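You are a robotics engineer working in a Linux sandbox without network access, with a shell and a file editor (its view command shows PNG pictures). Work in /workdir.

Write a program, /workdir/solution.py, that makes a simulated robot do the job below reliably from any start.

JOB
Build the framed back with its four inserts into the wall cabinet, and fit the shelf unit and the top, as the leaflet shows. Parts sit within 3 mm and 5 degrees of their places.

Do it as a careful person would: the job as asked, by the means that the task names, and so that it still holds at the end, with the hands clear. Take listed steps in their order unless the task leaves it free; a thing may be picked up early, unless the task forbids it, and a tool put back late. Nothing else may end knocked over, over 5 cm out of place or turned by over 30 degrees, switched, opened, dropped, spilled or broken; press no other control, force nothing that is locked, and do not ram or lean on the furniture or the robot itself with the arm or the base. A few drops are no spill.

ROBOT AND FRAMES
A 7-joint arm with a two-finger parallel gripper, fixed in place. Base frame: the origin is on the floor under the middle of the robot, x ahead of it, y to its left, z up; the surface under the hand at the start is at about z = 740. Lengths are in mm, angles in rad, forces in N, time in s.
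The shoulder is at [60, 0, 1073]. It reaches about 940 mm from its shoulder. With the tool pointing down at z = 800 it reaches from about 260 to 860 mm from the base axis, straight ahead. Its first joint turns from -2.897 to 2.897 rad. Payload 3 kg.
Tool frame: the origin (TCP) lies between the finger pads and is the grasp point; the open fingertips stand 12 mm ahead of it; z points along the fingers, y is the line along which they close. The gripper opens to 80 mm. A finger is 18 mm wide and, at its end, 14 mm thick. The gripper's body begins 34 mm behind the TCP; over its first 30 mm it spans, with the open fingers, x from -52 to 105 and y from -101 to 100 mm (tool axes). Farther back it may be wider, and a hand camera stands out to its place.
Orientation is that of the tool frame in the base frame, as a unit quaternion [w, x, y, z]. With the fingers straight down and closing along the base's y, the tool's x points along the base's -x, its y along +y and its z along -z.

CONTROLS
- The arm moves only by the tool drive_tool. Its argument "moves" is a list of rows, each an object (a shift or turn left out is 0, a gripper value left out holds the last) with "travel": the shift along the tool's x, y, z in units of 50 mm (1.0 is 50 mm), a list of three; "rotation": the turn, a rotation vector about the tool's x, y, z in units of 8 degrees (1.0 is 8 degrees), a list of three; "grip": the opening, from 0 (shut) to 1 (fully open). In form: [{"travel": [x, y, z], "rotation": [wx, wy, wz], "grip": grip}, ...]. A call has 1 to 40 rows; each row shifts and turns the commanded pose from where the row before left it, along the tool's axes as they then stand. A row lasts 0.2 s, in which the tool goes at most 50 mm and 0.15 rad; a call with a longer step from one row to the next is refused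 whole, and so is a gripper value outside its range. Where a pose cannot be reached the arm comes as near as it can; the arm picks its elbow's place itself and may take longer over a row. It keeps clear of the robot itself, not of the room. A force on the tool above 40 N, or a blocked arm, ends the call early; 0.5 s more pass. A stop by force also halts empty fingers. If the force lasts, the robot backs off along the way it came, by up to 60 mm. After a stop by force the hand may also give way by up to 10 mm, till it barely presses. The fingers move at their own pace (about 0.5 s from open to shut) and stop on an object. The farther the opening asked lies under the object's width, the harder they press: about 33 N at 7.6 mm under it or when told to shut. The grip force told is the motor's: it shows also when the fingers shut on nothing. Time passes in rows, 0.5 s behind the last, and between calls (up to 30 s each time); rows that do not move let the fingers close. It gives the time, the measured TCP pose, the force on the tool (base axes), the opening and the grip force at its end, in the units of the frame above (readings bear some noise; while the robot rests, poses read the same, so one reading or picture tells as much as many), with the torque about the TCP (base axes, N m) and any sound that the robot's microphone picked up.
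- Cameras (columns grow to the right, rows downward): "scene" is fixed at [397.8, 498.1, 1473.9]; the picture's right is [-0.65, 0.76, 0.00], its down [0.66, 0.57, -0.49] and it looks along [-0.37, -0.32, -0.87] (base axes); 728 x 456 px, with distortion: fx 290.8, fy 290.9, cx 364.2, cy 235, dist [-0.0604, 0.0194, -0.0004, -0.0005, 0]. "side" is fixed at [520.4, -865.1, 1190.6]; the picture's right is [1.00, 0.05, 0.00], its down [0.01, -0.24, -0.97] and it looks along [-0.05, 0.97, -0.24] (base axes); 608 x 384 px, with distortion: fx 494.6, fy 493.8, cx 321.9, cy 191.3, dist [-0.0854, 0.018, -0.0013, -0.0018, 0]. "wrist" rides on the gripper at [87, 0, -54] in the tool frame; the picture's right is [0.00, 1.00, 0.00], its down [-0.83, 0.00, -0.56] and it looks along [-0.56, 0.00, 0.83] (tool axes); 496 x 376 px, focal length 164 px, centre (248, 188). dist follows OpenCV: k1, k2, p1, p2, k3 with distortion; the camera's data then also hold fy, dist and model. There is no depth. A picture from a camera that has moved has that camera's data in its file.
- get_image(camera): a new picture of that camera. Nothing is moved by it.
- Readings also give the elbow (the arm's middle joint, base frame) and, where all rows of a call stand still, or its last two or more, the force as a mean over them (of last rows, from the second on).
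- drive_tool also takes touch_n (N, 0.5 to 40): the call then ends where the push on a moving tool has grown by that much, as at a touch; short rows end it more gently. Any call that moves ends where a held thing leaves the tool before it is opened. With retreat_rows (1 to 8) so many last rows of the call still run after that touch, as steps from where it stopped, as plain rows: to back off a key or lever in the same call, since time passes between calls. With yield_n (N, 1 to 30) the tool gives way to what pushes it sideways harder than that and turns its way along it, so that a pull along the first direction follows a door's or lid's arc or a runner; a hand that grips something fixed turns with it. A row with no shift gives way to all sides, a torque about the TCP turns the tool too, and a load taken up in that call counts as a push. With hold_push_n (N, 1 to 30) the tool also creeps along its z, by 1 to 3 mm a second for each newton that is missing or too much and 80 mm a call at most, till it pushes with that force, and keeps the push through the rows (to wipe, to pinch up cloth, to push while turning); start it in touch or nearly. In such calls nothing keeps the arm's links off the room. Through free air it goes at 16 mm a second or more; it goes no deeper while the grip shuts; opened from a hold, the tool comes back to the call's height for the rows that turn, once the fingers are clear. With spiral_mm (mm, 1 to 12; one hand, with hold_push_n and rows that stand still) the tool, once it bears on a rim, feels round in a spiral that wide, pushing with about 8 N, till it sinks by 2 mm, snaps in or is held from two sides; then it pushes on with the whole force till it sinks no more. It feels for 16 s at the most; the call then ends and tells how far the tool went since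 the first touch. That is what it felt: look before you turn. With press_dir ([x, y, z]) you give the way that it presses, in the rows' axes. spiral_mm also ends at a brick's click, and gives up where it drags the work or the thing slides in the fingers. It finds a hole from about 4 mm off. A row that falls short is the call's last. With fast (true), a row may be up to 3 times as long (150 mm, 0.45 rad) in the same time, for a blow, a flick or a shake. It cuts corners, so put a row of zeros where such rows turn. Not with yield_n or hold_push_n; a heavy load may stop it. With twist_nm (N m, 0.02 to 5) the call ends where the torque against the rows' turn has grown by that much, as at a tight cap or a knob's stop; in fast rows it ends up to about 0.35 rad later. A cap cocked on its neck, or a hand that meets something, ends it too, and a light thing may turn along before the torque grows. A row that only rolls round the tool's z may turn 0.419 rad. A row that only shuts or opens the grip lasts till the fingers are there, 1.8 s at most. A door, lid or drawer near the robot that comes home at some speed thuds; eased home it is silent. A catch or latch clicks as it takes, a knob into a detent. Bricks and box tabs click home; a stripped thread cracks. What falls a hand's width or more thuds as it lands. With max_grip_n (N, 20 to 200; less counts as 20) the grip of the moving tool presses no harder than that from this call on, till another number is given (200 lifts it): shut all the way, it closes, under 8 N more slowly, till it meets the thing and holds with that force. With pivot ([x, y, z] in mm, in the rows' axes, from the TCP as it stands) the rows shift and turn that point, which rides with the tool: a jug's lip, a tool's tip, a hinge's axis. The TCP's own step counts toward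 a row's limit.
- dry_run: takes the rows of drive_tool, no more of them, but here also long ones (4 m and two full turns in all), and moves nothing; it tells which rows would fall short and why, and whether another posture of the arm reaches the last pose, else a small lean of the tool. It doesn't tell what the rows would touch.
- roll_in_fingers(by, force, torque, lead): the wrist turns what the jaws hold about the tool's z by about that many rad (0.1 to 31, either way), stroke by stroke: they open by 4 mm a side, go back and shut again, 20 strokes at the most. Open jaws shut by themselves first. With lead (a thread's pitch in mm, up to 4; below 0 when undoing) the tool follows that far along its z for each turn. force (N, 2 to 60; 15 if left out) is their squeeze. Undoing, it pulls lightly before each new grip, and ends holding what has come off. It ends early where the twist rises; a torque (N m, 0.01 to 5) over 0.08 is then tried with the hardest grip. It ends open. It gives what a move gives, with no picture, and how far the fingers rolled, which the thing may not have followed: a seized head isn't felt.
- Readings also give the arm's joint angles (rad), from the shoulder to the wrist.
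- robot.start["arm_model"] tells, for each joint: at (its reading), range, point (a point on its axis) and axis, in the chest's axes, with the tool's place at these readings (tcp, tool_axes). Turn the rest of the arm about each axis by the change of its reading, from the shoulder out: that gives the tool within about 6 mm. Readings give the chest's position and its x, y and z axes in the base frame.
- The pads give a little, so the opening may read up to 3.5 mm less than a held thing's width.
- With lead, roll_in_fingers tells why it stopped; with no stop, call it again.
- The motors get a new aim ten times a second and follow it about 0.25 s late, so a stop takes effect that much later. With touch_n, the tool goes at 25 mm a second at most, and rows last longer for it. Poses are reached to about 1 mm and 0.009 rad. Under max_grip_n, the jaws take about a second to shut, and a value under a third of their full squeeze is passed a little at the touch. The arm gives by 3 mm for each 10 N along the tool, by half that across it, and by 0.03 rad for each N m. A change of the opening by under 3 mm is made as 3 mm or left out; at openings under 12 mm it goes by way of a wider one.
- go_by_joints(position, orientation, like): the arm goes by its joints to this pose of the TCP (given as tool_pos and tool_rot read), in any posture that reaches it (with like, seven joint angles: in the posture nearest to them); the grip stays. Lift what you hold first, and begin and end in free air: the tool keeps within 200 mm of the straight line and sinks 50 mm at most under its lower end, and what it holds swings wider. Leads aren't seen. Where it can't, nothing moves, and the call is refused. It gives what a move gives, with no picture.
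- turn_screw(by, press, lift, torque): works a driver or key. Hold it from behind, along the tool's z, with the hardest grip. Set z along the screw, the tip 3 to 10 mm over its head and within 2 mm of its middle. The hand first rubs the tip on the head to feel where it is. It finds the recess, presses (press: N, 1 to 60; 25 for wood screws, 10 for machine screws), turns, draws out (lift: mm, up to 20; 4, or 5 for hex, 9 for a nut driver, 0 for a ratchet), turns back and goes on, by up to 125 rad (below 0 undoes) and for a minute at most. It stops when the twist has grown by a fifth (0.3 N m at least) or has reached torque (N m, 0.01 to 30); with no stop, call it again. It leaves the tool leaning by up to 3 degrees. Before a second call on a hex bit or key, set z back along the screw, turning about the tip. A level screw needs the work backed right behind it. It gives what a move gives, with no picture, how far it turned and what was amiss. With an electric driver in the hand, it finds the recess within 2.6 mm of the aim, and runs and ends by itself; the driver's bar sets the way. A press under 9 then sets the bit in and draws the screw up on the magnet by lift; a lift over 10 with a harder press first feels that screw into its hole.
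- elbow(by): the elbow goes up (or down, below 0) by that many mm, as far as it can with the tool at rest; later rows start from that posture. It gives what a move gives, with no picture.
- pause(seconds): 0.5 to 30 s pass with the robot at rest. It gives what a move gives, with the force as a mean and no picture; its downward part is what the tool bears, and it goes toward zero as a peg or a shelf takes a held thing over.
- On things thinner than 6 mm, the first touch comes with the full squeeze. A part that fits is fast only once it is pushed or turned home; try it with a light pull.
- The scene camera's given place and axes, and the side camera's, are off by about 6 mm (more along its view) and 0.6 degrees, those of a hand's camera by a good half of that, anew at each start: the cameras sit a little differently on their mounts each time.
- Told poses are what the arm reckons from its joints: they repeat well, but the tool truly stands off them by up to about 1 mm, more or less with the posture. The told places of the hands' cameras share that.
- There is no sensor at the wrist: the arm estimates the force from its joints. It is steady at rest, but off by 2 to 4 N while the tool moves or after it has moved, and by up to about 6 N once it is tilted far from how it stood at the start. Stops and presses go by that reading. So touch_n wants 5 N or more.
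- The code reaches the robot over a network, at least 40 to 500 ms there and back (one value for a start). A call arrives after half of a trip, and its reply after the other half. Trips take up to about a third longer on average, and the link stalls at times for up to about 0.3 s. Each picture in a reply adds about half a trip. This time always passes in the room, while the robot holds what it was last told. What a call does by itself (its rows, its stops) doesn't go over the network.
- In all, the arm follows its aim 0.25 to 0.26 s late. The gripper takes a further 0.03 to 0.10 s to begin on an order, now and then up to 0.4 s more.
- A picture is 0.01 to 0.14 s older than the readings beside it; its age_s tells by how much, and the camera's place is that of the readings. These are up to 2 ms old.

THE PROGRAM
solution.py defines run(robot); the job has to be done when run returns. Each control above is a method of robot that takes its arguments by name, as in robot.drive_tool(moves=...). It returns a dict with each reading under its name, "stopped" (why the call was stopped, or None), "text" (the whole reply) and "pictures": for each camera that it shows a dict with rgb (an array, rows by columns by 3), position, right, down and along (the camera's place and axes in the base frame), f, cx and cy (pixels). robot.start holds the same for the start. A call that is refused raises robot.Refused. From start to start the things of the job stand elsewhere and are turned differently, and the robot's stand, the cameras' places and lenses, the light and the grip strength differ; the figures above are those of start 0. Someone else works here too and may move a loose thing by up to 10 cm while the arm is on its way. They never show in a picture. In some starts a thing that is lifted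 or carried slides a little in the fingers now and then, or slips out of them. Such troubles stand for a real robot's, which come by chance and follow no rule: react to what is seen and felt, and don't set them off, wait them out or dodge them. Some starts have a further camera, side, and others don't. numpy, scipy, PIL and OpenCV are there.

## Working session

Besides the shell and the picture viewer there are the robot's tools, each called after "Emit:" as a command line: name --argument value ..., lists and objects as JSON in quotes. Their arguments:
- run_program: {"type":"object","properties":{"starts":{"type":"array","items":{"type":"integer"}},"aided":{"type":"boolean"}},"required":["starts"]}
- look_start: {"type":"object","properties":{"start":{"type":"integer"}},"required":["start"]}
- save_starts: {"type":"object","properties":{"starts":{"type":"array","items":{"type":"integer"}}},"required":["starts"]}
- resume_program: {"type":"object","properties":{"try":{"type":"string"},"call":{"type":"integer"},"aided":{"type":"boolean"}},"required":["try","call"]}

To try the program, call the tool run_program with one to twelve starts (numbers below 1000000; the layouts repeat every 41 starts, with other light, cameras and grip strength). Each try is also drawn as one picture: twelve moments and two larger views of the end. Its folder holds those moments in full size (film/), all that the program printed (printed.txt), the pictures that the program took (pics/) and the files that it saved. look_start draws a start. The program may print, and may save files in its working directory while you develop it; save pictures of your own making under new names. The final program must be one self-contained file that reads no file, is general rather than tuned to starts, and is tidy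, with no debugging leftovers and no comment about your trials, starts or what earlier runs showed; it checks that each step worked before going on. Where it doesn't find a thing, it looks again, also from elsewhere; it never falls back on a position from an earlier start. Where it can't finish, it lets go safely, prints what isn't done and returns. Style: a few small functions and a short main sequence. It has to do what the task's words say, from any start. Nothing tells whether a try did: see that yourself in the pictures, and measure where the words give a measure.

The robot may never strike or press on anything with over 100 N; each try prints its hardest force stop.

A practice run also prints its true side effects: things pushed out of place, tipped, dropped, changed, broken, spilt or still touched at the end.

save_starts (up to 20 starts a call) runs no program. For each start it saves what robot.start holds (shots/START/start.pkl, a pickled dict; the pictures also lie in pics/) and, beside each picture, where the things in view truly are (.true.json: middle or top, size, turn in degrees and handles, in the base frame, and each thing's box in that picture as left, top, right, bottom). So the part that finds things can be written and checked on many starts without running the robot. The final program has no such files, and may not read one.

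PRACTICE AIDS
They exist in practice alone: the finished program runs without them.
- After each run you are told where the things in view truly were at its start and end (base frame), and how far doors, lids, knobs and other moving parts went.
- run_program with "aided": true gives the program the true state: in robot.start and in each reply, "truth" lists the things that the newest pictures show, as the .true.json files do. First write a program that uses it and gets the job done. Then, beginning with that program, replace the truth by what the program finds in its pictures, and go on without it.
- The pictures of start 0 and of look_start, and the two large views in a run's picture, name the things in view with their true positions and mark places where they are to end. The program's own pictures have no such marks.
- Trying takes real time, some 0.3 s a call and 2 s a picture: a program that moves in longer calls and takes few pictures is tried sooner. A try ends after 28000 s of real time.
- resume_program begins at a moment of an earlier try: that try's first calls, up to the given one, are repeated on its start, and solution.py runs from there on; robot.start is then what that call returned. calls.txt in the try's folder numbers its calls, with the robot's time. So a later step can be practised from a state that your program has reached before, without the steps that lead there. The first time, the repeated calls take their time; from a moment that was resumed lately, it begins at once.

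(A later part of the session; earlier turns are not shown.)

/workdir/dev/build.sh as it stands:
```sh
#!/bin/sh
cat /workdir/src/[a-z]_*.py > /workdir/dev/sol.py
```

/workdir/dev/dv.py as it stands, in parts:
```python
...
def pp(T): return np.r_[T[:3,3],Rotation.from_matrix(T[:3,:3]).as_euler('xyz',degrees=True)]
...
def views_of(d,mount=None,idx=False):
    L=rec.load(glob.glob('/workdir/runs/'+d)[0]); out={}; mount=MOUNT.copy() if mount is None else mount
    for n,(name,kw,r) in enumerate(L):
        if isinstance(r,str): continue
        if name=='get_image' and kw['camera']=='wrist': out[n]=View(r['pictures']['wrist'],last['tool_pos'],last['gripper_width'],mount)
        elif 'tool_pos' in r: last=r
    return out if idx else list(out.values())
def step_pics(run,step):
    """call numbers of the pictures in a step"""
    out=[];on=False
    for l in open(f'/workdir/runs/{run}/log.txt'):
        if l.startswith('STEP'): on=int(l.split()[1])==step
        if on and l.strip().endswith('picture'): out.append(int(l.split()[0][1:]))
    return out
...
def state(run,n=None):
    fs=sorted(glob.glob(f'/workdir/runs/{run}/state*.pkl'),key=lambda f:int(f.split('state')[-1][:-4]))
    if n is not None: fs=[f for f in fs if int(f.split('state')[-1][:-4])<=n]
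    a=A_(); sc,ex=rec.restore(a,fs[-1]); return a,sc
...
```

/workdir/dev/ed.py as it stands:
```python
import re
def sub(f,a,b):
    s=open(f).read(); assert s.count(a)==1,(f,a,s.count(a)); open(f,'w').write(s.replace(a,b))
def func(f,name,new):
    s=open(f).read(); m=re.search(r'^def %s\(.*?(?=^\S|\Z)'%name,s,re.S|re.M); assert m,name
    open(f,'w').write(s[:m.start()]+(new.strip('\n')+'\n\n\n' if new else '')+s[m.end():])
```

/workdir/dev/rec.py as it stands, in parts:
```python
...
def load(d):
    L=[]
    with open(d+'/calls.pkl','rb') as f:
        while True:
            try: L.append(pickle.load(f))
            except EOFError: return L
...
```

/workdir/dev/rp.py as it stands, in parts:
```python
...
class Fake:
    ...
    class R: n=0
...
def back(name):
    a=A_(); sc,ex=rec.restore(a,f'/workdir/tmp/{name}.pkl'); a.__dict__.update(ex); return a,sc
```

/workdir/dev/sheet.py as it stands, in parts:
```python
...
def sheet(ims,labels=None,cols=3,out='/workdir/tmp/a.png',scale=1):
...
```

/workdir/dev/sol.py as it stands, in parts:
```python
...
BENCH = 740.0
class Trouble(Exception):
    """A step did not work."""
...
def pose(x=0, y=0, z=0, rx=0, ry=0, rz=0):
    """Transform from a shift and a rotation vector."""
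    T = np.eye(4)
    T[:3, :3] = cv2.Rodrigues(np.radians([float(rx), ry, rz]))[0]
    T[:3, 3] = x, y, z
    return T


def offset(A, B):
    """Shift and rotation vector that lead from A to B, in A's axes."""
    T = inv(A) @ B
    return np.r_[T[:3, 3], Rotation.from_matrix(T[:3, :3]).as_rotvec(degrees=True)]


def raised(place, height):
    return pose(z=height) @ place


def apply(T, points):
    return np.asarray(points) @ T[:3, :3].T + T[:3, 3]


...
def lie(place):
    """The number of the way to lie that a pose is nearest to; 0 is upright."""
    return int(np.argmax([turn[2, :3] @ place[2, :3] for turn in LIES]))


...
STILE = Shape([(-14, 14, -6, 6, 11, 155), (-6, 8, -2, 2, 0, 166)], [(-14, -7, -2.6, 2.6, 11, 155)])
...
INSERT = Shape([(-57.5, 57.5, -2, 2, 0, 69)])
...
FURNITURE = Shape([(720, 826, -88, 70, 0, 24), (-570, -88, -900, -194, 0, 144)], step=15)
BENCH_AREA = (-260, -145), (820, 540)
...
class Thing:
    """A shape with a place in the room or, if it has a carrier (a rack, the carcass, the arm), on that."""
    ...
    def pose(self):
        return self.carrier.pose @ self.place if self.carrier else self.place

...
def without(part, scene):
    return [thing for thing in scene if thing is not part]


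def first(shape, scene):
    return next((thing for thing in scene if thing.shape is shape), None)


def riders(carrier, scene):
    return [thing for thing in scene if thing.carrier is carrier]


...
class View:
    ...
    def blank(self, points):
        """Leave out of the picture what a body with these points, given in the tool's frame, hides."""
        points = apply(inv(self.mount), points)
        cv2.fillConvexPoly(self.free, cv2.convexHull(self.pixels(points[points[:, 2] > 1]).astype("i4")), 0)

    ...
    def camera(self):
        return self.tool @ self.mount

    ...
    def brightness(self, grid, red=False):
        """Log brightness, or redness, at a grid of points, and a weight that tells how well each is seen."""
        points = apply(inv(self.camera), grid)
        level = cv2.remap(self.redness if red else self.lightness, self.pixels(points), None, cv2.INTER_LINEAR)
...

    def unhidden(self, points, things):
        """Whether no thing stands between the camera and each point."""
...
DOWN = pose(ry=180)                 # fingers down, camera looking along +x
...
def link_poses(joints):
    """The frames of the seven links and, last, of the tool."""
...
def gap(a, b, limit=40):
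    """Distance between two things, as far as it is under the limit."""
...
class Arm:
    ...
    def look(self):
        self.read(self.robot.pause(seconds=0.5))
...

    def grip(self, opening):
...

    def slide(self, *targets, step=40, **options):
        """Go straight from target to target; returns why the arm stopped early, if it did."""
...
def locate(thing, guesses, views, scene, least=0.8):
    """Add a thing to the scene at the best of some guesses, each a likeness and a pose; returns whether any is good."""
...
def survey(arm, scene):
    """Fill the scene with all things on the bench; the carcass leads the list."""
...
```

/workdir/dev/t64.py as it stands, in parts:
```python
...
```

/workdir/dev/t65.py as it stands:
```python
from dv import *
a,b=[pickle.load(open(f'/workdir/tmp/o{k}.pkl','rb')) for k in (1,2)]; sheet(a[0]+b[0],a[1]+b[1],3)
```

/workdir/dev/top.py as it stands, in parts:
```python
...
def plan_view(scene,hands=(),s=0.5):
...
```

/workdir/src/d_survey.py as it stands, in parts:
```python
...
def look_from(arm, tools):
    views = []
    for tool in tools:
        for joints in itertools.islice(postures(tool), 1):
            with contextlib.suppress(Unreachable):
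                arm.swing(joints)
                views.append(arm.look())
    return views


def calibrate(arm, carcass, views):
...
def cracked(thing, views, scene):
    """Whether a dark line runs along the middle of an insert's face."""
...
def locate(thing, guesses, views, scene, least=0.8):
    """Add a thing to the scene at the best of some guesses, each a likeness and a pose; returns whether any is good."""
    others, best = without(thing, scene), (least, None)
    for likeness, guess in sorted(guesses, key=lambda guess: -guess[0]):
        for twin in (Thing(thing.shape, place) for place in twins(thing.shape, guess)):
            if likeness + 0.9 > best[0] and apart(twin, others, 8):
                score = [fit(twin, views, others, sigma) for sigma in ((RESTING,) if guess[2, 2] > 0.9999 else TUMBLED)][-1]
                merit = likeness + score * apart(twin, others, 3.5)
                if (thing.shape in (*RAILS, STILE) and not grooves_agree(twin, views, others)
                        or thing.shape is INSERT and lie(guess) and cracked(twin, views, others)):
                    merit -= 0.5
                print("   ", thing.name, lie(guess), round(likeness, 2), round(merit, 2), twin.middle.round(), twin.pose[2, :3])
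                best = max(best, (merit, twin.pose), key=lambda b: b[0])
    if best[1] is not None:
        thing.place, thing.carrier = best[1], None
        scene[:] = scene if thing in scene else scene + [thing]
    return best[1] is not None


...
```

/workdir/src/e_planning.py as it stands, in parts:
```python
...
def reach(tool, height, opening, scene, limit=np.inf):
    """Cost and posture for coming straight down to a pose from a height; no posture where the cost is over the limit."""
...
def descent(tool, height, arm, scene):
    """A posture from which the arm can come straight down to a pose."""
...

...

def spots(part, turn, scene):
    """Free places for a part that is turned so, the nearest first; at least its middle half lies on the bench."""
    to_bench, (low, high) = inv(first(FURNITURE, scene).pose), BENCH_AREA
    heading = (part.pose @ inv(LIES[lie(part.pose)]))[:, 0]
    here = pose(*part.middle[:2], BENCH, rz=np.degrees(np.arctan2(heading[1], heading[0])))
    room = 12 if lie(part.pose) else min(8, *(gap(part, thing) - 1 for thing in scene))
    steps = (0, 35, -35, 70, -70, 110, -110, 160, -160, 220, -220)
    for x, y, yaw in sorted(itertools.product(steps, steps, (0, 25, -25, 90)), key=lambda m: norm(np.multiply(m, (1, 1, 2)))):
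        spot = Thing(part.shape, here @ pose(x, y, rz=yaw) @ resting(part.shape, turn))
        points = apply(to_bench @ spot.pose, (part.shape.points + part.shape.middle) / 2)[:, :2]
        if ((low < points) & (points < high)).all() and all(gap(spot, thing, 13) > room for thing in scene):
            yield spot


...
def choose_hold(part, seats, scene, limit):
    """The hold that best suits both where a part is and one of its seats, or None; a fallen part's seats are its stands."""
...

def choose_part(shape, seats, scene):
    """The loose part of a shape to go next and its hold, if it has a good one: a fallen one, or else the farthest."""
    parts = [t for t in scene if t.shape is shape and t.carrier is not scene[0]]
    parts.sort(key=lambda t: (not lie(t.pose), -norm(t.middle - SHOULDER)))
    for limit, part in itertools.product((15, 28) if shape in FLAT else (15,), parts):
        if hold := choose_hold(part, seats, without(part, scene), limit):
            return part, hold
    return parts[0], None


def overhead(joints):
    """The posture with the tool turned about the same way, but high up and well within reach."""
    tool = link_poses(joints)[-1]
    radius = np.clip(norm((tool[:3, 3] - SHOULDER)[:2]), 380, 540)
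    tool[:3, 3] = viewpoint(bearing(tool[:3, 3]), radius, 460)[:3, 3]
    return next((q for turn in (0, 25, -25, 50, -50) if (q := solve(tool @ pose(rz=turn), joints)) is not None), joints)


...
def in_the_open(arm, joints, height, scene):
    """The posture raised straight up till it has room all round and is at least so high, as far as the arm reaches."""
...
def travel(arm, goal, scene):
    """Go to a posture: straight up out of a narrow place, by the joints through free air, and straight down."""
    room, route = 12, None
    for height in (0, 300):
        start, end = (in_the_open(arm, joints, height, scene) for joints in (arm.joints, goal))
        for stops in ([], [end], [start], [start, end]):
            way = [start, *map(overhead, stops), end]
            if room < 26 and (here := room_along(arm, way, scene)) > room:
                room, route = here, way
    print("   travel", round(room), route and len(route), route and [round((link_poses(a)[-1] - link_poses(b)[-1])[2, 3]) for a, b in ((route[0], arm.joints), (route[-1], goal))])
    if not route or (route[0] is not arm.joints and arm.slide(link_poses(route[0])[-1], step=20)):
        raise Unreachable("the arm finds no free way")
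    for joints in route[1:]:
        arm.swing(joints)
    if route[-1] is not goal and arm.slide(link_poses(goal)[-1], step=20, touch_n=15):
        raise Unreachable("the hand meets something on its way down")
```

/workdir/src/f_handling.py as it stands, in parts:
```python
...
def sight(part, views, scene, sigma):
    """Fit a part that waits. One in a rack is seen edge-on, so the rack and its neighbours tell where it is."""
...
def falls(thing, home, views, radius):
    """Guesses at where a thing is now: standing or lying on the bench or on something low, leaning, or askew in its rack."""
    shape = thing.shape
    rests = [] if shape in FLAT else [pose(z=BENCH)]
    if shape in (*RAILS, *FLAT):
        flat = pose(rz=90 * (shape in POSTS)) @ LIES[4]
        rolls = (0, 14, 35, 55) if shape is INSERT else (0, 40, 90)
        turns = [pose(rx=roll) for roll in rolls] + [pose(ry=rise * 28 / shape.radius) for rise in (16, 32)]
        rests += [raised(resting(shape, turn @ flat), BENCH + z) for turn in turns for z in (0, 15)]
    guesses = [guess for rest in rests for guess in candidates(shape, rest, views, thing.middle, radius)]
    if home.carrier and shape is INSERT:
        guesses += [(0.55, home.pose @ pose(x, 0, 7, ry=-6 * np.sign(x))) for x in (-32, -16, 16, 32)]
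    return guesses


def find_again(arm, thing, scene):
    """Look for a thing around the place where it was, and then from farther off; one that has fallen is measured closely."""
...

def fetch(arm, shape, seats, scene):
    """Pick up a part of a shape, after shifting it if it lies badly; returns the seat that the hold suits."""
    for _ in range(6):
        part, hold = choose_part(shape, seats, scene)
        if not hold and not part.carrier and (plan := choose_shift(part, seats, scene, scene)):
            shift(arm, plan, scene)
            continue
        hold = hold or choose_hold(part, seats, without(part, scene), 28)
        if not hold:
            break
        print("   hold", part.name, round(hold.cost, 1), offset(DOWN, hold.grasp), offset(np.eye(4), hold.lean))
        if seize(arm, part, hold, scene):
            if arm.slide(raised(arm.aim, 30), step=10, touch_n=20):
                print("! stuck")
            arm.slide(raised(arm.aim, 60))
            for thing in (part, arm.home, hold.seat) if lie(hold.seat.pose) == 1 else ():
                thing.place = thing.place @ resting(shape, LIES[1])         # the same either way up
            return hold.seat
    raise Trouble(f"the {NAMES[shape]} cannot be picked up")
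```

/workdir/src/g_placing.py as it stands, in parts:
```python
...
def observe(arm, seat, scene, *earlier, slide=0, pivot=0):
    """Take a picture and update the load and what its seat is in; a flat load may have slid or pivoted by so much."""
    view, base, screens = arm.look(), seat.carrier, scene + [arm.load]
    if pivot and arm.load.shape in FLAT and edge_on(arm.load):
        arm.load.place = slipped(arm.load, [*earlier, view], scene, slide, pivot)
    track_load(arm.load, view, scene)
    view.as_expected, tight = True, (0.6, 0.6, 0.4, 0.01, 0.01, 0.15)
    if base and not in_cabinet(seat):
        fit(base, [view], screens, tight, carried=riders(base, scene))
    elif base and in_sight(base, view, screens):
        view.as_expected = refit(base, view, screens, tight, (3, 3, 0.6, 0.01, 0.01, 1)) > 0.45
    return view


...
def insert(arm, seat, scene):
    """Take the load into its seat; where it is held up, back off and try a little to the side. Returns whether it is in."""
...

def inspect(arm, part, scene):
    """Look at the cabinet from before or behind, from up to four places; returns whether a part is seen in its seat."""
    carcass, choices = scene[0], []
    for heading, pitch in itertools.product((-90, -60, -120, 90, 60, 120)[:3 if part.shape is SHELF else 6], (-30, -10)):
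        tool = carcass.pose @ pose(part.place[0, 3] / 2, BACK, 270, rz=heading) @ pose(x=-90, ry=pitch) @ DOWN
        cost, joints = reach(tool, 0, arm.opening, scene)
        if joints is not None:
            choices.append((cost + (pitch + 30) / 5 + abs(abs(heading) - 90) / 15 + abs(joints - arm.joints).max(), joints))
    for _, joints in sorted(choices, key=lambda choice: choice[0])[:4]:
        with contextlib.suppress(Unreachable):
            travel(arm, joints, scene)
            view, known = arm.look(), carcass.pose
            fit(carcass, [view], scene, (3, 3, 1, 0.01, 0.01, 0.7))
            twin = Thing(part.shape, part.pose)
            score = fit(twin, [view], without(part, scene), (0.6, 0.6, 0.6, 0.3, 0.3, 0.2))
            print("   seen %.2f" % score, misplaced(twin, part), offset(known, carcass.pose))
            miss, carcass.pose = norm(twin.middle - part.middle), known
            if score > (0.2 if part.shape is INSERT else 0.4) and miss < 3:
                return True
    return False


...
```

```bash
cd /workdir/src && cat > /tmp/e1.py <<'EOF'
import sys; sys.path.insert(0,'/workdir/dev')
from ed import *
func('d_survey.py','cracked','''
def whole(insert, views, scene):
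    """Whether a view shows the middle of an insert's face, and no dark line runs along it."""
    x, z = np.meshgrid(np.linspace(-25, 25, 11), np.linspace(19, 50, 32))
    grid, depths = apply(insert.pose, np.dstack([x, 0 * x, z])), [(0, 1)]
    for view in views:
        level, weight = view.brightness(grid)
        if view.unhidden(grid.reshape(-1, 3) + (0, 0, 5), scene).all():
            depths.append((weight.min(), np.median(np.median(level, 0) - level.min(0))))
    print("    crack", np.round(max(depths), 2))
    return max(depths)[1] < 0.15
''')
sub('d_survey.py','lie(guess) and cracked(twin','lie(guess) and not whole(twin')
sub('f_handling.py','''        guesses += [(0.55, home.pose @ pose(x, 0, 7, ry=-6 * np.sign(x))) for x in (-32, -16, 16, 32)]''',
'''        guesses += [(0.55, home.pose @ pose(x, 0, 7, lean, -6 * np.sign(x))) for x in (-32, -16, 16, 32) for lean in (0, 10, -10)]''')
sub('f_handling.py','''                    views.append(arm.look())
        if sight(''','''                    views.append(arm.look())
                    if arm.load:
                        views[-1].blank(apply(arm.load.place, arm.load.shape.points))
        if sight(''')
sub('g_placing.py','(3, 3, 0.6, 0.01, 0.01, 1)) > 0.45','(3, 3, 0.6, 0.01, 0.01, 1)) > 0.35')
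EOF
python3 /tmp/e1.py && cd ../dev && ./build.sh && (python3 t64.py 1 025_start127_1 028_start194_1 028_start54_1 028_start64_1 030_start0_1 030_start16_1 > ../tmp/o1.txt 2>&1 & python3 t64.py 2 030_start17_1 030_start1_1 030_start1_2 030_start3_2 030_start64_1 > ../tmp/o2.txt 2>&1; wait; cat ../tmp/o1.txt ../tmp/o2.txt; python3 t65.py)
```

```text
025_start127_1 True 11s 50
insert 0 0.55 1.22 [620. 326. 784.] [-0.13  0.02  0.99]
    insert 0 0.55 1.22 [620. 326. 784.] [-0.13  0.02  0.99]
    insert 0 0.55 1.19 [620. 324. 785.] [-0.08 -0.01  1.  ]
    insert 0 0.55 1.1 [637. 309. 782.] [-0.06  0.03  1.  ]
  other ['    insert 4 0.49 1.01 [523. 223. 754.] [-0.04  1.    0.04]    crack [0.65 0.1 ]']
028_start194_1 True 7s 6
    bottom rail 4 0.48 1.36 [479. 424. 759.] [ 0.01 -1.   -0.02]
    bottom rail 4 0.48 1.36 [479. 424. 759.] [-0.01  1.   -0.03]
    bottom rail 4 0.48 0.94 [479. 424. 760.] [ 0.  1. -0.]
    bottom rail 4 0.48 0.93 [479. 424. 760.] [-0. -1. -0.]
  other ['bottom rail 1 0.55 0.55 [321. 577. 755.] [-0.    0.05 -1.  ]']
028_start54_1 True 5s 2
    stile 4 0.62 1.5 [353. 701. 747.] [-0.07 -1.   -0.  ]
stile 4 0.62 1.04 [353. 701. 747.] [0.12 0.99 0.  ]
  other []
028_start64_1 True 12s 33
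    insert 0 0.55 1.29 [582. 140. 784.] [ 0.12 -0.    0.99]
    insert 0 0.55 1.28 [582. 140. 784.] [ 0.12 -0.01  0.99]
    insert 0 0.55 1.28 [582. 140. 784.] [ 0.13 -0.    0.99]
    insert 0 0.55 1.17 [590. 131. 783.] [0.15 0.   0.99]
  other ['    insert 4 0.46 1.06 [568. 127. 758.] [ 0.05  0.98 -0.17]    crack [0.64 0.13]']
030_start0_1 True 6s 2
    bottom rail 4 0.63 1.55 [339. 413. 747.] [ 0.   -0.99 -0.11]
bottom rail 4 0.63 1.04 [339. 413. 746.] [0.   1.   0.06]
  other []
030_start16_1 True 8s 20
    insert 4 0.56 1.43 [555. 232. 760.] [-0.    1.   -0.02]    crack [0.64 0.03]
    insert 4 0.56 1.43 [555. 232. 760.] [-0.    1.   -0.02]    crack [0.64 0.03]
    insert 4 0.56 1.43 [555. 232. 760.] [0.   1.   0.02]    crack [0.64 0.03]
    insert 4 0.55 1.42 [555. 232. 760.] [-0.    1.    0.02]    crack [0.64 0.03]
  other ['    insert 0 0.55 0.82 [565. 246. 783.] [-0.09  0.38  0.92]']
030_start17_1 True 5s 5
    stile 4 0.48 1.41 [279. 662. 753.] [0.61 0.79 0.01]
stile 3 0.5 0.5 [322. 582. 756.] [ 1.   -0.04  0.04]
    stile 3 0.48 0.48 [241. 490. 758.] [ 1.   -0.04 -0.  ]
    stile 3 0.5 -0.0 [323. 583. 772.] [-1.   -0.    0.05]
  other ['stile 3 0.5 0.5 [322. 582. 756.] [ 1.   -0.04  0.04]']
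030_start1_1 True 4s 1
bottom rail 1 0.64 1.62 [310. 353. 768.] [ 0.    0.01 -1.  ]
  other []
030_start1_2 True 3s 1
    insert 4 0.6 1.54 [602. 229. 752.] [0.04 0.96 0.27]crack [0.62 0.04]
  other []
030_start3_2 True 14s 43
    insert 4 0.59 1.22 [658.  74. 762.] [ 0.07  0.98 -0.18]    crack [0.64 0.03]
    insert 4 0.6 1.21 [663.  68. 767.] [-0.15  0.97  0.18]    crack [0.65 0.03]
    insert 4 0.55 1.2 [661.  68. 776.] [-0.05  1.   -0.03]    crack [0.66 0.03]
    insert 4 0.49 1.15 [662.  68. 773.] [ 0.12  0.91 -0.39]    crack [0.65 0.03]
  other ['    insert 4 0.53 1.04 [599.  15. 763.] [-0.09  0.81 -0.59]    crack [0.64 0.06]']
030_start64_1 True 8s 9
    bottom rail 4 0.49 1.45 [425. 376. 760.] [-0.    1.    0.03]
bottom rail 4 0.61 1.09 [425. 376. 760.] [-0.    1.    0.05]
    bottom rail 4 0.6 1.08 [425. 376. 760.] [ 0.   -1.    0.05]
    bottom rail 4 0.58 1.06 [425. 376. 760.] [-0.    1.    0.05]
  other []
```

```bash
cd /workdir/src && cat > /tmp/e2.py <<'EOF'
import sys; sys.path.insert(0,'/workdir/dev')
from ed import *
sub('e_planning.py','''def overhead(joints):
    """The posture with the tool turned about the same way, but high up and well within reach."""''','''def overhead(joints, height):
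    """The posture with the tool turned about the same way, but at a height and well within reach."""''')
sub('e_planning.py','radius, 460)[:3, 3]','radius, height)[:3, 3]')
sub('e_planning.py','''    for height in (0, 300):
        start, end = (in_the_open(arm, joints, height, scene) for joints in (arm.joints, goal))
        for stops in ([], [end], [start], [start, end]):
            way = [start, *map(overhead, stops), end]
''','''    for low, high in ((0, 460), (300, 460), (480, 560)):
        start, end = (in_the_open(arm, joints, low, scene) for joints in (arm.joints, goal))
        for stops in ([], [end], [start], [start, end]):
            way = [start, *(overhead(stop, high) for stop in stops), end]
''')
EOF
python3 /tmp/e2.py && cd ../dev && ./build.sh && cat > t67.py <<'EOF'
from rp import *
a,sc=back('s0'); print(a.__dict__.keys(), a.load.name, pp(a.load.place), pp(a.pose), pp(link_poses(a.goal)[-1]))
a.slide=lambda *x,**k:None; a.swing=lambda q:print(pp(link_poses(q)[-1]))
t=time.time(); travel(a,a.goal,sc); print(time.time()-t)
EOF
python3 t67.py; cat top.py; cat t14.py
```

```text
dict_keys(['mount', 'aim', 'load', 'home', 'joints', 'pose', 'opening', 'goal']) bottom rail [  80.53   -0.    102.01 -180.    -41.99    0.  ] [ 310.3   434.7  1103.8  -179.9    47.96 -135.87] [ 311.53  210.57  832.94 -180.    -41.99  133.66]
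   travel 34 3 [120, 400]
[ 351.35  243.89 1299.97 -180.    -41.99  133.66]
[ 311.53  210.57 1232.93  180.    -41.99  133.66]
0.7788679599761963
from t14 import *
def plan_view(scene,hands=(),s=0.5):
    im=np.full((int(1250*s),int(1100*s),3),40,'u1')
    px=lambda P:np.c_[(P[:,0]+100)*s,(1000-P[:,1])*s].round().astype('i4')
    B=[(apply(t.pose,list(itertools.product(*b))),t) for t in scene for b in t.shape.hull]
    for C,t in sorted(B,key=lambda c:c[0][:,2].max()):
        h=C[:,2].max()-BENCH; cv2.fillConvexPoly(im,cv2.convexHull(px(C)),(int(90+min(h,200)*.8),int(160-min(h,200)*.5),70))
    for T,op in hands:
        for b in hand(op).hull: cv2.polylines(im,[cv2.convexHull(px(apply(T,list(itertools.product(*b)))))],True,(120,200,255))
    cv2.circle(im,tuple(px(SHOULDER[None])[0]),int(796*s),(255,255,255)); cv2.circle(im,tuple(px(SHOULDER[None])[0]),5,(255,255,255))
    return im
if __name__=='__main__':
    S=list(map(int,sys.argv[1:])); sheet([plan_view(scene_of(s),s=.42) for s in S],S,4)
from dv import *
import io,contextlib
SH={v:k for k,v in NAMES.items()}
def scene_of(st):
    sc=[Thing(SH[n],T) for n,T in pickle.load(open(f'/workdir/tmp/scene{st}.pkl','rb'))]
    for t in sc:
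        if t.shape in FLAT:
            T=t.pose; t.carrier=[r for r in sc if r.shape is (INSERT_RACK if t.shape is INSERT else POST_RACK)][0]; t.pose=T
    return sc+[Thing(FURNITURE,first(POST_RACK,sc).pose)]
def fake_shift(arm,plan,scene):
    global out
    part,*plan=plan
    out+=' [%s%s%d,%d,%d%s]'%(part.name[0]+part.name[-1],'D' if plan[2]<1 else 'C',*offset(part.pose,plan[1].pose)[[0,1,5]].round(),'r' if abs(plan[0].lean[1,2])>.01 else 'P' if not plan[0].width else ''); part.pose=plan[1].pose; return True
sol.shift=fake_shift
if __name__=='__main__':
  for st in map(int,sys.argv[1:]):
    if not os.path.exists(f'/workdir/tmp/scene{st}.pkl'): continue
    scene=scene_of(st); out=f'{st:2d}:'; t0=time.time()
    for sh,seats in FRAME+FILLING:
      for _ in seats:
        fr=open_seats(sh,seats,scene)
        if len(riders(scene[0],scene))==3: make_room(None,FILLING,scene); out+=' |'
        part,h=choose_part(sh,fr,scene); o=without(part,scene); seat=fr[0]
        if not h and not part.carrier and (p:=choose_shift(part,fr,scene,scene)): fake_shift(None,p,scene); part,h=choose_part(sh,fr,scene)
        h=h or choose_hold(part,fr,o,28)
        if h: seat=h.seat; out+=' %2.0f%s'%(h.cost,'r' if abs(h.lean[1,2])>.01 else 'y' if h.lean[1,3] else '')
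        else: out+=' ---'
        part.carrier,part.place=scene[0],seat.place
    print(out,'%.0fs'%(time.time()-t0),flush=True)
```

```bash
cd /workdir/dev && cat > t68.py <<'EOF'
from rp import *
for run in sys.argv[1:]:
    fs=sorted(int(f.split('state')[-1][:-4]) for f in glob.glob(f'/workdir/runs/{run}/state*.pkl'))
    if not fs: continue
    a,old=state(run,fs[0]); r=Fake(run,0,fs[0]+50); arm=Arm(r); scene=[]; t0=time.time(); o=io.StringIO(); msg=''
    with contextlib.redirect_stdout(o):
        try: survey(arm,scene)
        except End: msg='END'
        except Trouble as t: msg=str(t)
    out=[]
    for t in old:
        if t.carrier: continue
        n=first(t.shape,scene)
        if n is None: out.append(t.name+' MISSING'); continue
        d=offset(t.pose,n.pose); d[5]=(d[5]+90)%180-90 if t.shape in SYMMETRIC else d[5]
        if norm(d[:3])>1.5 or norm(d[3:])>1: out.append(f'{t.name} {d.round(1)}')
    out+=[t.name+' NEW' for t in scene if not first(t.shape,old)]
    L=o.getvalue().split('\n'); m=lambda nm:sorted((float(l.split('[')[0].split()[-1]) for l in L if l.strip().startswith(nm+' ') and l.split('[')[0].split()[-4]!='rack'+'x'),reverse=True)[:2]
    print(run,r.n,fs[0],msg,'%.0fs'%(time.time()-t0),'scrap',m('split insert'),out,flush=True)
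EOF
R=$(cd ../runs; ls -d 028_* 030_* 027_* 026_*); set -- $R; echo $#; A=$(echo $R | tr ' ' '\n' | awk 'NR%2'); B=$(echo $R | tr ' ' '\n' | awk 'NR%2==0'); (timeout 560 python3 t68.py $A > ../tmp/o1.txt 2>&1 & timeout 560 python3 t68.py $B > ../tmp/o2.txt 2>&1; wait; cat ../tmp/o1.txt ../tmp/o2.txt)
```

```text
25
026_start69 3 23 END 0s scrap [] ['carcass MISSING', 'leaflet MISSING', 'top MISSING', 'shelf unit MISSING', 'insert rack MISSING', 'post rack MISSING', 'top rail MISSING', 'split insert MISSING', 'furniture MISSING']
028_start110 28 28  19s scrap [1.45] []
028_start194 28 28  19s scrap [1.35] []
028_start54 28 28  20s scrap [1.11, 0.72] ['split insert NEW']
028_start64 28 28  20s scrap [1.46] []
028_start70 28 28  19s scrap [1.32, 1.04] []
028_start77 28 28  32s scrap [1.21, 0.82] ['split insert NEW']
030_start0 28 28  22s scrap [1.16, 0.83] []
030_start127 28 28  22s scrap [1.35] []
030_start17 28 28  20s scrap [1.3, 0.85] []
030_start3 28 28  18s scrap [1.4] []
030_start52 28 28  29s scrap [1.17, 0.81] []
030_start77 28 28  27s scrap [1.21, 0.82] []
027_start69 3 23 END 0s scrap [] ['carcass MISSING', 'leaflet MISSING', 'top MISSING', 'shelf unit MISSING', 'insert rack MISSING', 'post rack MISSING', 'top rail MISSING', 'split insert MISSING', 'furniture MISSING']
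028_start115 28 28  21s scrap [1.44] []
028_start52 28 28  30s scrap [1.18, 0.78] ['split insert NEW']
028_start55 28 28  22s scrap [1.41] []
028_start65 28 28  23s scrap [1.35] []
028_start72 28 28  21s scrap [1.28, 0.85] []
028_start91 28 28  21s scrap [1.46] []
030_start1 28 28  20s scrap [1.46] []
030_start16 28 28  21s scrap [1.42] []
030_start194 28 28  19s scrap [1.34] []
030_start35 28 28  23s scrap [1.35] []
030_start64 28 28  18s scrap [1.46] []
```

```bash
cd /workdir/dev && grep -h "seen" ../runs/02[5-9]_*/log.txt ../runs/030_*/log.txt | wc -l; for r in ../runs/02[5-9]_*/log.txt ../runs/030_*/log.txt; do awk '/^STEP/{s=$2" "$3} /^   seen/{print s, $2}' $r; done | sort -k1,1n -k3,3n | awk '{k=$1" "$2; a[k]=a[k]" "$3} END{for(k in a)print k":"a[k]}' | sort -n
cat > t69.py <<'EOF'
from rp import *
def red(v,t,sc):
    x,z=np.meshgrid(np.linspace(-.7,.7,9),np.linspace(-.6,.6,7)); h=(t.shape.high-t.shape.low)/2
    side=np.sign(apply(inv(t.pose),v.camera[:3,3])[1])
    g=apply(t.pose,t.shape.middle+np.dstack([x*h[0],0*x+side*(h[1]+.1),z*h[2]]))
    l,w=v.brightness(g,True); ok=(w.ravel()>0)&v.unhidden(g.reshape(-1,3),sc)
    return (np.percentile(l.ravel()[ok],[20,50]).round(2),ok.sum()) if ok.sum()>5 else None
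for run in sys.argv[1:]:
    a,sc=state(run); vs=views_of(run,a.mount,True); R=riders(sc[0],sc); 
    for step in (3,4,5,8,9,10):
        ids=step_pics(run,step)
        if not ids or step>=len(R): continue
        v=vs[ids[-1]]; now=[sc[0]]+R[:step+1]; p=R[step] if R[step].shape is INSERT else R[step+1] if step+1<len(R) else None
        if p: print(run,step,'PRESENT' if p is R[step] else 'absent ',red(v,p,now),'stile',red(v,R[1],now),red(v,R[2],now),'muntin',red(v,R[3],now))
EOF
python3 t69.py 028_start110 028_start55 028_start72 028_start91 028_start65 028_start70 030_start35 030_start52 030_start77 030_start64
```

```text
235
0 bottom: 0.78 0.79 0.80 0.80 0.82 0.83 0.83 0.84 0.85 0.88 0.88 0.88 0.89 0.89 0.89 0.89 0.89 0.90 0.90 0.90 0.90 0.90 0.90 0.91 0.91 0.91 0.92
1 stile: 0.29 0.31 0.33 0.38 0.38 0.39 0.44 0.48 0.50 0.50 0.52 0.52 0.53 0.53 0.54 0.55 0.55 0.56 0.60 0.60 0.62 0.65 0.68 0.68 0.70 0.72 0.72 0.72 0.73 0.74 0.74 0.79 0.84
2 stile: 0.29 0.33 0.34 0.35 0.36 0.39 0.39 0.39 0.39 0.45 0.46 0.47 0.47 0.47 0.49 0.49 0.50 0.51 0.52 0.52 0.53 0.54 0.55 0.58 0.59 0.60 0.60 0.61 0.61 0.64 0.65 0.67 0.70 0.73 0.74
3 muntin: 0.23 0.41 0.44 0.53 0.54 0.55 0.57 0.57 0.59 0.60 0.62 0.62 0.63 0.63 0.64 0.65 0.65 0.67 0.68 0.68 0.68 0.68 0.70 0.75 0.76 0.76
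4 insert: 0.24 0.26 0.29 0.33 0.34 0.35 0.37 0.37 0.40 0.43 0.43 0.44 0.46 0.50 0.51 0.51 0.52 0.53 0.55 0.55 0.60 0.70 0.71
5 insert: 0.20 0.23 0.24 0.25 0.26 0.27 0.30 0.30 0.39 0.39 0.44 0.46 0.50 0.53 0.55 0.55 0.65 0.66 0.67 0.68 0.70 0.71
6 middle: 0.78 0.82 0.83 0.85 0.86 0.87 0.88 0.88 0.94 0.94 0.95 0.95 0.96 0.96 0.96 0.96
7 shelf: 0.76 0.79 0.83 0.87 0.89 0.92 0.93 0.93 0.95
8 muntin: 0.56 0.64 0.65 0.70 0.72 0.74 0.77 0.80 0.86
9 insert: 0.39 0.40 0.45 0.45 0.47 0.64 0.72 0.72 0.73
10 insert: 0.38 0.40 0.55 0.60 0.66 0.67 0.67 0.73 0.78
11 top: 0.54 0.64 0.65 0.70 0.74 0.88 0.90 0.92 0.93
12 top: 0.44 0.56 0.66 0.68 0.76 0.80 0.87 0.87
028_start110 3 absent  (array([-0.04, -0.03]), np.int64(63)) stile (array([0.27, 0.31]), np.int64(56)) (array([0.34, 0.38]), np.int64(56)) muntin (array([0.4 , 0.42]), np.int64(63))
028_start110 4 PRESENT (array([0.9 , 0.93]), np.int64(63)) stile (array([0.27, 0.31]), np.int64(56)) (array([0.36, 0.39]), np.int64(56)) muntin (array([0.4 , 0.44]), np.int64(63))
028_start110 5 PRESENT (array([0.87, 0.89]), np.int64(63)) stile (array([0.37, 0.39]), np.int64(63)) (array([0.34, 0.35]), np.int64(63)) muntin (array([0.33, 0.34]), np.int64(63))
028_start110 8 absent  (array([0.07, 0.46]), np.int64(63)) stile (array([0.27, 0.28]), np.int64(48)) (array([0.35, 0.39]), np.int64(56)) muntin (array([0.32, 0.36]), np.int64(18))
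028_start110 9 PRESENT (array([0.78, 0.8 ]), np.int64(63)) stile (array([0.27, 0.29]), np.int64(48)) (array([0.35, 0.37]), np.int64(56)) muntin (array([0.35, 0.41]), np.int64(22))
028_start110 10 PRESENT (array([0.87, 0.9 ]), np.int64(63)) stile (array([0.37, 0.39]), np.int64(63)) (array([0.35, 0.36]), np.int64(63)) muntin (array([0.35, 0.36]), np.int64(63))
028_start55 3 absent  (array([0.06, 0.24]), np.int64(63)) stile (array([0.43, 0.48]), np.int64(56)) (array([0.37, 0.52]), np.int64(56)) muntin (array([0.51, 0.6 ]), np.int64(63))
028_start55 4 PRESENT (array([0.91, 0.93]), np.int64(63)) stile (array([0.37, 0.41]), np.int64(63)) (array([0.3, 0.3]), np.int64(63)) muntin (array([0.37, 0.39]), np.int64(63))
028_start55 5 PRESENT (array([1.05, 1.08]), np.int64(63)) stile (array([0.41, 0.44]), np.int64(56)) (array([0.41, 0.54]), np.int64(56)) muntin (array([0.57, 0.59]), np.int64(63))
028_start55 8 absent  (array([0.3 , 0.39]), np.int64(63)) stile (array([0.39, 0.41]), np.int64(63)) (array([0.29, 0.3 ]), np.int64(63)) muntin (array([0.36, 0.38]), np.int64(63))
028_start55 9 PRESENT (array([0.87, 0.88]), np.int64(63)) stile (array([0.37, 0.41]), np.int64(63)) (array([0.28, 0.3 ]), np.int64(63)) muntin (array([0.36, 0.38]), np.int64(63))
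028_start55 10 PRESENT (array([0.94, 0.96]), np.int64(63)) stile (array([0.38, 0.42]), np.int64(48)) (array([0.47, 0.5 ]), np.int64(56)) muntin (array([0.39, 0.43]), np.int64(21))
028_start72 3 absent  (array([-0.2 , -0.16]), np.int64(63)) stile (array([0.22, 0.24]), np.int64(56)) (array([0.18, 0.22]), np.int64(56)) muntin (array([0.2 , 0.22]), np.int64(63))
028_start72 4 PRESENT (array([0.78, 0.8 ]), np.int64(63)) stile (array([0.22, 0.25]), np.int64(56)) (array([0.19, 0.22]), np.int64(56)) muntin (array([0.21, 0.23]), np.int64(63))
028_start72 5 PRESENT (array([0.78, 0.8 ]), np.int64(63)) stile (array([0.21, 0.23]), np.int64(56)) (array([0.19, 0.22]), np.int64(56)) muntin (array([0.21, 0.23]), np.int64(63))
028_start72 8 absent  (array([-0.12,  0.26]), np.int64(63)) stile (array([0.19, 0.23]), np.int64(48)) (array([0.18, 0.21]), np.int64(56)) muntin (array([0.14, 0.2 ]), np.int64(18))
028_start72 9 PRESENT (array([0.73, 0.75]), np.int64(63)) stile (array([0.2 , 0.22]), np.int64(48)) (array([0.19, 0.21]), np.int64(56)) muntin (array([0.23, 0.27]), np.int64(22))
028_start72 10 PRESENT (array([0.86, 0.89]), np.int64(63)) stile (array([0.2 , 0.24]), np.int64(48)) (array([0.18, 0.22]), np.int64(56)) muntin (array([0.16, 0.19]), np.int64(7))
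028_start91 3 absent  (array([-0.04, -0.01]), np.int64(63)) stile (array([0.37, 0.4 ]), np.int64(56)) (array([0.35, 0.38]), np.int64(56)) muntin (array([0.42, 0.45]), np.int64(63))
028_start91 4 PRESENT (array([0.93, 0.96]), np.int64(63)) stile (array([0.38, 0.4 ]), np.int64(56)) (array([0.35, 0.37]), np.int64(56)) muntin (array([0.43, 0.45]), np.int64(63))
028_start91 5 PRESENT (array([0.96, 0.98]), np.int64(63)) stile (array([0.38, 0.4 ]), np.int64(56)) (array([0.34, 0.36]), np.int64(56)) muntin (array([0.41, 0.43]), np.int64(63))
028_start91 8 absent  (array([-0.  ,  0.12]), np.int64(63)) stile (array([0.36, 0.4 ]), np.int64(48)) (array([0.34, 0.36]), np.int64(56)) muntin (array([0.38, 0.43]), np.int64(18))
028_start91 9 PRESENT (array([0.89, 0.91]), np.int64(63)) stile (array([0.35, 0.39]), np.int64(48)) (array([0.33, 0.36]), np.int64(56)) muntin (array([0.42, 0.45]), np.int64(22))
028_start91 10 PRESENT (array([0.93, 0.95]), np.int64(63)) stile (array([0.36, 0.39]), np.int64(48)) (array([0.34, 0.37]), np.int64(56)) muntin (array([0.3 , 0.33]), np.int64(7))
028_start65 3 absent  (array([0.03, 0.04]), np.int64(63)) stile (array([0.49, 0.5 ]), np.int64(56)) (array([0.49, 0.52]), np.int64(56)) muntin (array([0.57, 0.58]), np.int64(63))
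028_start65 4 PRESENT (array([1.  , 1.03]), np.int64(63)) stile (array([0.47, 0.51]), np.int64(56)) (array([0.5 , 0.52]), np.int64(56)) muntin (array([0.56, 0.58]), np.int64(63))
028_start65 5 PRESENT (array([1.  , 1.02]), np.int64(63)) stile (array([0.35, 0.36]), np.int64(63)) (array([0.35, 0.36]), np.int64(63)) muntin (array([0.35, 0.37]), np.int64(63))
028_start65 8 absent  (array([0.14, 0.27]), np.int64(63)) stile (array([0.35, 0.37]), np.int64(63)) (array([0.35, 0.36]), np.int64(63)) muntin (array([0.35, 0.36]), np.int64(63))
028_start65 9 PRESENT (array([0.97, 0.99]), np.int64(63)) stile (array([0.46, 0.51]), np.int64(48)) (array([0.48, 0.5 ]), np.int64(56)) muntin (array([0.47, 0.49]), np.int64(22))
028_start65 10 PRESENT (array([0.86, 0.89]), np.int64(63)) stile (array([0.34, 0.37]), np.int64(63)) (array([0.35, 0.36]), np.int64(63)) muntin (array([0.36, 0.37]), np.int64(63))
028_start70 3 absent  (array([0.25, 0.26]), np.int64(63)) stile (array([0.48, 0.51]), np.int64(63)) (array([0.46, 0.47]), np.int64(63)) muntin (array([0.41, 0.42]), np.int64(63))
028_start70 4 PRESENT (array([0.93, 0.95]), np.int64(63)) stile (array([0.48, 0.52]), np.int64(63)) (array([0.41, 0.43]), np.int64(63)) muntin (array([0.44, 0.45]), np.int64(63))
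028_start70 5 PRESENT (array([0.9 , 0.91]), np.int64(63)) stile (array([0.45, 0.5 ]), np.int64(63)) (array([0.42, 0.44]), np.int64(63)) muntin (array([0.44, 0.45]), np.int64(63))
028_start70 8 absent  (array([0.06, 0.3 ]), np.int64(63)) stile (array([0.45, 0.49]), np.int64(63)) (array([0.42, 0.42]), np.int64(63)) muntin (array([0.42, 0.43]), np.int64(63))
028_start70 9 PRESENT (array([0.92, 0.94]), np.int64(63)) stile (array([0.45, 0.49]), np.int64(63)) (array([0.42, 0.43]), np.int64(63)) muntin (array([0.42, 0.44]), np.int64(63))
028_start70 10 PRESENT (array([0.95, 0.96]), np.int64(63)) stile (array([0.45, 0.48]), np.int64(63)) (array([0.43, 0.44]), np.int64(63)) muntin (array([0.42, 0.43]), np.int64(63))
030_start35 3 absent  (array([0.32, 0.33]), np.int64(63)) stile (array([0.42, 0.43]), np.int64(63)) (array([0.4 , 0.42]), np.int64(63)) muntin (array([0.4 , 0.42]), np.int64(63))
030_start35 4 PRESENT (array([0.93, 0.94]), np.int64(63)) stile (array([0.42, 0.44]), np.int64(63)) (array([0.42, 0.43]), np.int64(63)) muntin (array([0.45, 0.45]), np.int64(63))
030_start35 5 PRESENT (array([0.99, 1.  ]), np.int64(63)) stile (array([0.45, 0.46]), np.int64(63)) (array([0.43, 0.44]), np.int64(63)) muntin (array([0.4 , 0.41]), np.int64(63))
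030_start35 8 absent  (array([-0.04, -0.  ]), np.int64(63)) stile (array([0.42, 0.44]), np.int64(63)) (array([0.41, 0.42]), np.int64(63)) muntin (array([0.41, 0.42]), np.int64(63))
030_start35 9 PRESENT (array([0.86, 0.89]), np.int64(63)) stile (array([0.35, 0.38]), np.int64(48)) (array([0.35, 0.38]), np.int64(56)) muntin (array([0.41, 0.43]), np.int64(22))
030_start35 10 PRESENT (array([0.95, 0.96]), np.int64(63)) stile (array([0.43, 0.45]), np.int64(63)) (array([0.43, 0.44]), np.int64(63)) muntin (array([0.41, 0.42]), np.int64(63))
030_start52 3 absent  (array([-0.02,  0.02]), np.int64(63)) stile (array([0.35, 0.37]), np.int64(56)) (array([0.35, 0.37]), np.int64(56)) muntin (array([0.39, 0.4 ]), np.int64(63))
030_start52 4 PRESENT (array([0.84, 0.86]), np.int64(63)) stile (array([0.35, 0.37]), np.int64(56)) (array([0.36, 0.38]), np.int64(56)) muntin (array([0.4 , 0.41]), np.int64(63))
030_start52 5 PRESENT (array([0.93, 0.96]), np.int64(63)) stile (array([0.37, 0.39]), np.int64(63)) (array([0.36, 0.4 ]), np.int64(63)) muntin (array([0.39, 0.4 ]), np.int64(63))
030_start77 3 absent  (array([-0.1 , -0.08]), np.int64(63)) stile (array([0.36, 0.38]), np.int64(56)) (array([0.31, 0.34]), np.int64(56)) muntin (array([0.38, 0.43]), np.int64(63))
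030_start77 4 PRESENT (array([0.92, 0.94]), np.int64(63)) stile (array([0.35, 0.38]), np.int64(56)) (array([0.3 , 0.34]), np.int64(56)) muntin (array([0.39, 0.42]), np.int64(63))
030_start77 5 PRESENT (array([0.83, 0.86]), np.int64(63)) stile (array([0.34, 0.37]), np.int64(63)) (array([0.33, 0.34]), np.int64(63)) muntin (array([0.33, 0.35]), np.int64(63))
030_start64 3 absent  (array([-0.19, -0.17]), np.int64(63)) stile (array([0.24, 0.27]), np.int64(56)) (array([0.2 , 0.21]), np.int64(56)) muntin (array([0.21, 0.23]), np.int64(63))
030_start64 4 PRESENT (array([0.89, 0.91]), np.int64(63)) stile (array([0.23, 0.24]), np.int64(56)) (array([0.19, 0.22]), np.int64(56)) muntin (array([0.21, 0.23]), np.int64(63))
030_start64 5 PRESENT (array([0.78, 0.8 ]), np.int64(63)) stile (array([0.23, 0.25]), np.int64(56)) (array([0.19, 0.21]), np.int64(56)) muntin (array([0.22, 0.23]), np.int64(63))
```

```bash
cd /workdir/src && cat > /tmp/e3.py <<'EOF'
import sys; sys.path.insert(0,'/workdir/dev')
from ed import *
sub('g_placing.py','''def inspect(arm, part, scene):''','''def redness(part, view, scene):
    """How red most of a flat part's face is, as far as a view shows it."""
    x, z = np.meshgrid(*[np.linspace(-0.6, 0.6, 8)] * 2)
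    y = np.full_like(x, 1.1 * np.sign(apply(inv(part.pose), view.camera[:3, 3])[1]))
    grid = apply(part.pose, part.shape.middle + np.dstack([x, y, z]) * (part.shape.high - part.shape.middle))
    level, weight = view.brightness(grid, red=True)
    seen = (weight.ravel() > 0) & view.unhidden(grid.reshape(-1, 3), scene)
    return np.percentile(level.ravel()[seen], 20) if seen.any() else np.nan


def inspect(arm, part, scene):''')
sub('g_placing.py','''            miss, carcass.pose = norm(twin.middle - part.middle), known
            if score > (0.2 if part.shape is INSERT else 0.4) and miss < 3:
                return True
''','''            there = score > 0.33
            if part.shape is INSERT:
                there = redness(part, view, scene) > redness(first(STILE, scene), view, scene) + 0.15
            miss, carcass.pose = norm(twin.middle - part.middle), known
            if there and miss < 3:
                return True
''')
sub('e_planning.py','''def choose_part(shape, seats, scene):''','''def choose_stroke(part, scene):
    """Where the shut fingers can press on a part, and the level stroke that takes it farthest into the open; or None."""
    points, best = apply(part.pose, part.shape.points), (0, None)
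    rooms = [min(gap(part, thing), 2) - 2.5 for thing in scene]
    length = part.pose[:3, np.argmax(part.shape.high - part.shape.low)] * part.shape.radius
    for angle in range(0, 360, 30):
        stroke = pose(rz=angle)[:3, 0] * 75
        way = [Thing(part.shape, pose(*stroke * share) @ part.pose) for share in (0.1, 0.25, 0.5, 0.75, 1)]
        if not on_bench(way[-1], scene) or any(gap(moved, thing, 2) < room for moved in way for thing, room in zip(scene, rooms)):
            continue
        freedom = min(gap(way[-1], thing, 70) for thing in scene) + 30
        for share, heading in itertools.product((0, 0.35, -0.35, 0.7, -0.7), range(0, 360, 45)):
            point = part.middle + share * length
            top = points[norm((points - point)[:, :2], axis=1) < 38, 2].max()
            start, merit = pose(*point[:2], top + 12, rz=heading) @ DOWN, freedom - 20 * abs(share)
            if merit > best[0] and all(reach(pose(*stroke * k) @ start, 60, 0, scene, 8)[1] is not None for k in (0, 0.5, 1)):
                best = merit, (start, stroke)
    return best[1]


def choose_part(shape, seats, scene):''')
sub('e_planning.py','''def spots(part, turn, scene):
    """Free places for a part that is turned so, the nearest first; at least its middle half lies on the bench."""
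    to_bench, (low, high) = inv(first(FURNITURE, scene).pose), BENCH_AREA
''','''def on_bench(part, scene):
    """Whether at least the middle half of a part is over the bench."""
    points = apply(inv(first(FURNITURE, scene).pose) @ part.pose, (part.shape.points + part.shape.middle) / 2)[:, :2]
    return ((BENCH_AREA[0] < points) & (points < BENCH_AREA[1])).all()


def spots(part, turn, scene):
    """Free places on the bench for a part that is turned so, the nearest first."""
''')
sub('e_planning.py','''        points = apply(to_bench @ spot.pose, (part.shape.points + part.shape.middle) / 2)[:, :2]
        if ((low < points) & (points < high)).all() and all(''','''        if on_bench(spot, scene) and all(''')
sub('f_handling.py','''def fetch(arm, shape, seats, scene):''','''def rake(arm, part, scene):
    """Draw a part that the fingers cannot get round into the open, by pressing on it."""
    before = part.pose
    find_again(arm, part, scene)
    if norm(offset(before, part.pose)) > 8:
        return
    if not (plan := choose_stroke(part, without(part, scene))):
        raise Trouble(f"the hand cannot get at the {part.name}")
    start, stroke = plan
    print("! rake", part.name, start[:3, 3], stroke)
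    arm.grip(0)
    travel(arm, descent(raised(start, 10), 50, arm, scene), scene)
    arm.slide(raised(start, 3), step=10, touch_n=8)
    arm.slide(*[arm.aim] * 10, pose(*stroke) @ arm.aim, step=3, hold_push_n=8)
    arm.slide(raised(arm.aim, 80), step=20)
    part.place, part.carrier = pose(*stroke / 2) @ part.pose, None
    find_again(arm, part, scene)


def fetch(arm, shape, seats, scene):''')
sub('f_handling.py','''        if not hold:
            break
''','''        if not hold:
            rake(arm, part, scene)
            continue
''')
EOF
python3 /tmp/e3.py && cd ../dev && ./build.sh && cat > t70.py <<'EOF'
from rp import *
ims=[]
for f in ('030_start17_1','030_start1_2','030_start3_2','030_start16_1','028_start194_1'):
    a,sc=back('case_'+f); vs=views_of(a.run,a.mount,True); part=sc[-1]; home=Thing(part.shape,part.place,part.carrier)
    if f=='028_start194_1': a.ids=[63,66,69]; part.place=raised(pose(466,361),BENCH)
    views=[vs[i] for i in a.ids[:3]]
    with contextlib.redirect_stdout(io.StringIO()): ok=locate(part,falls(part,home,views,220),views,sc,0.5)
    t0=time.time(); o=without(part,sc); p=choose_stroke(part,o); t1=time.time(); h=choose_hold(part,[],o,28)
    print(f,p and (pp(p[0]),p[1]),'%.1f %.1f'%(t1-t0,time.time()-t1),h and (h.cost,pp(h.grasp)))
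    ims.append(plan_view(sc+([Thing(part.shape,pose(*p[1])@part.pose)] if p else []),[(p[0],0)] if p else [],s=.8)[100:800,200:880])
sheet(ims,range(5),3)
EOF
python3 t70.py
```

```text
030_start17_1 (array([279.08, 662.44, 778.49, 180.  ,   0.  , 180.  ]), array([ 0., 75.,  0.])) 0.1 0.1 None
030_start1_2 None 0.0 0.1 None
030_start3_2 None 0.1 0.0 None
030_start16_1 None 0.0 0.0 None
028_start194_1 (array([479.02, 424.04, 777.85, 180.  ,   0.  , -45.  ]), array([-37.5 , -64.95,   0.  ])) 0.5 0.7 (np.float64(0.18152222318162003), array([-101.  ,  -11.34,   15.  ,  -90.  ,    0.  ,  -42.  ]))
```

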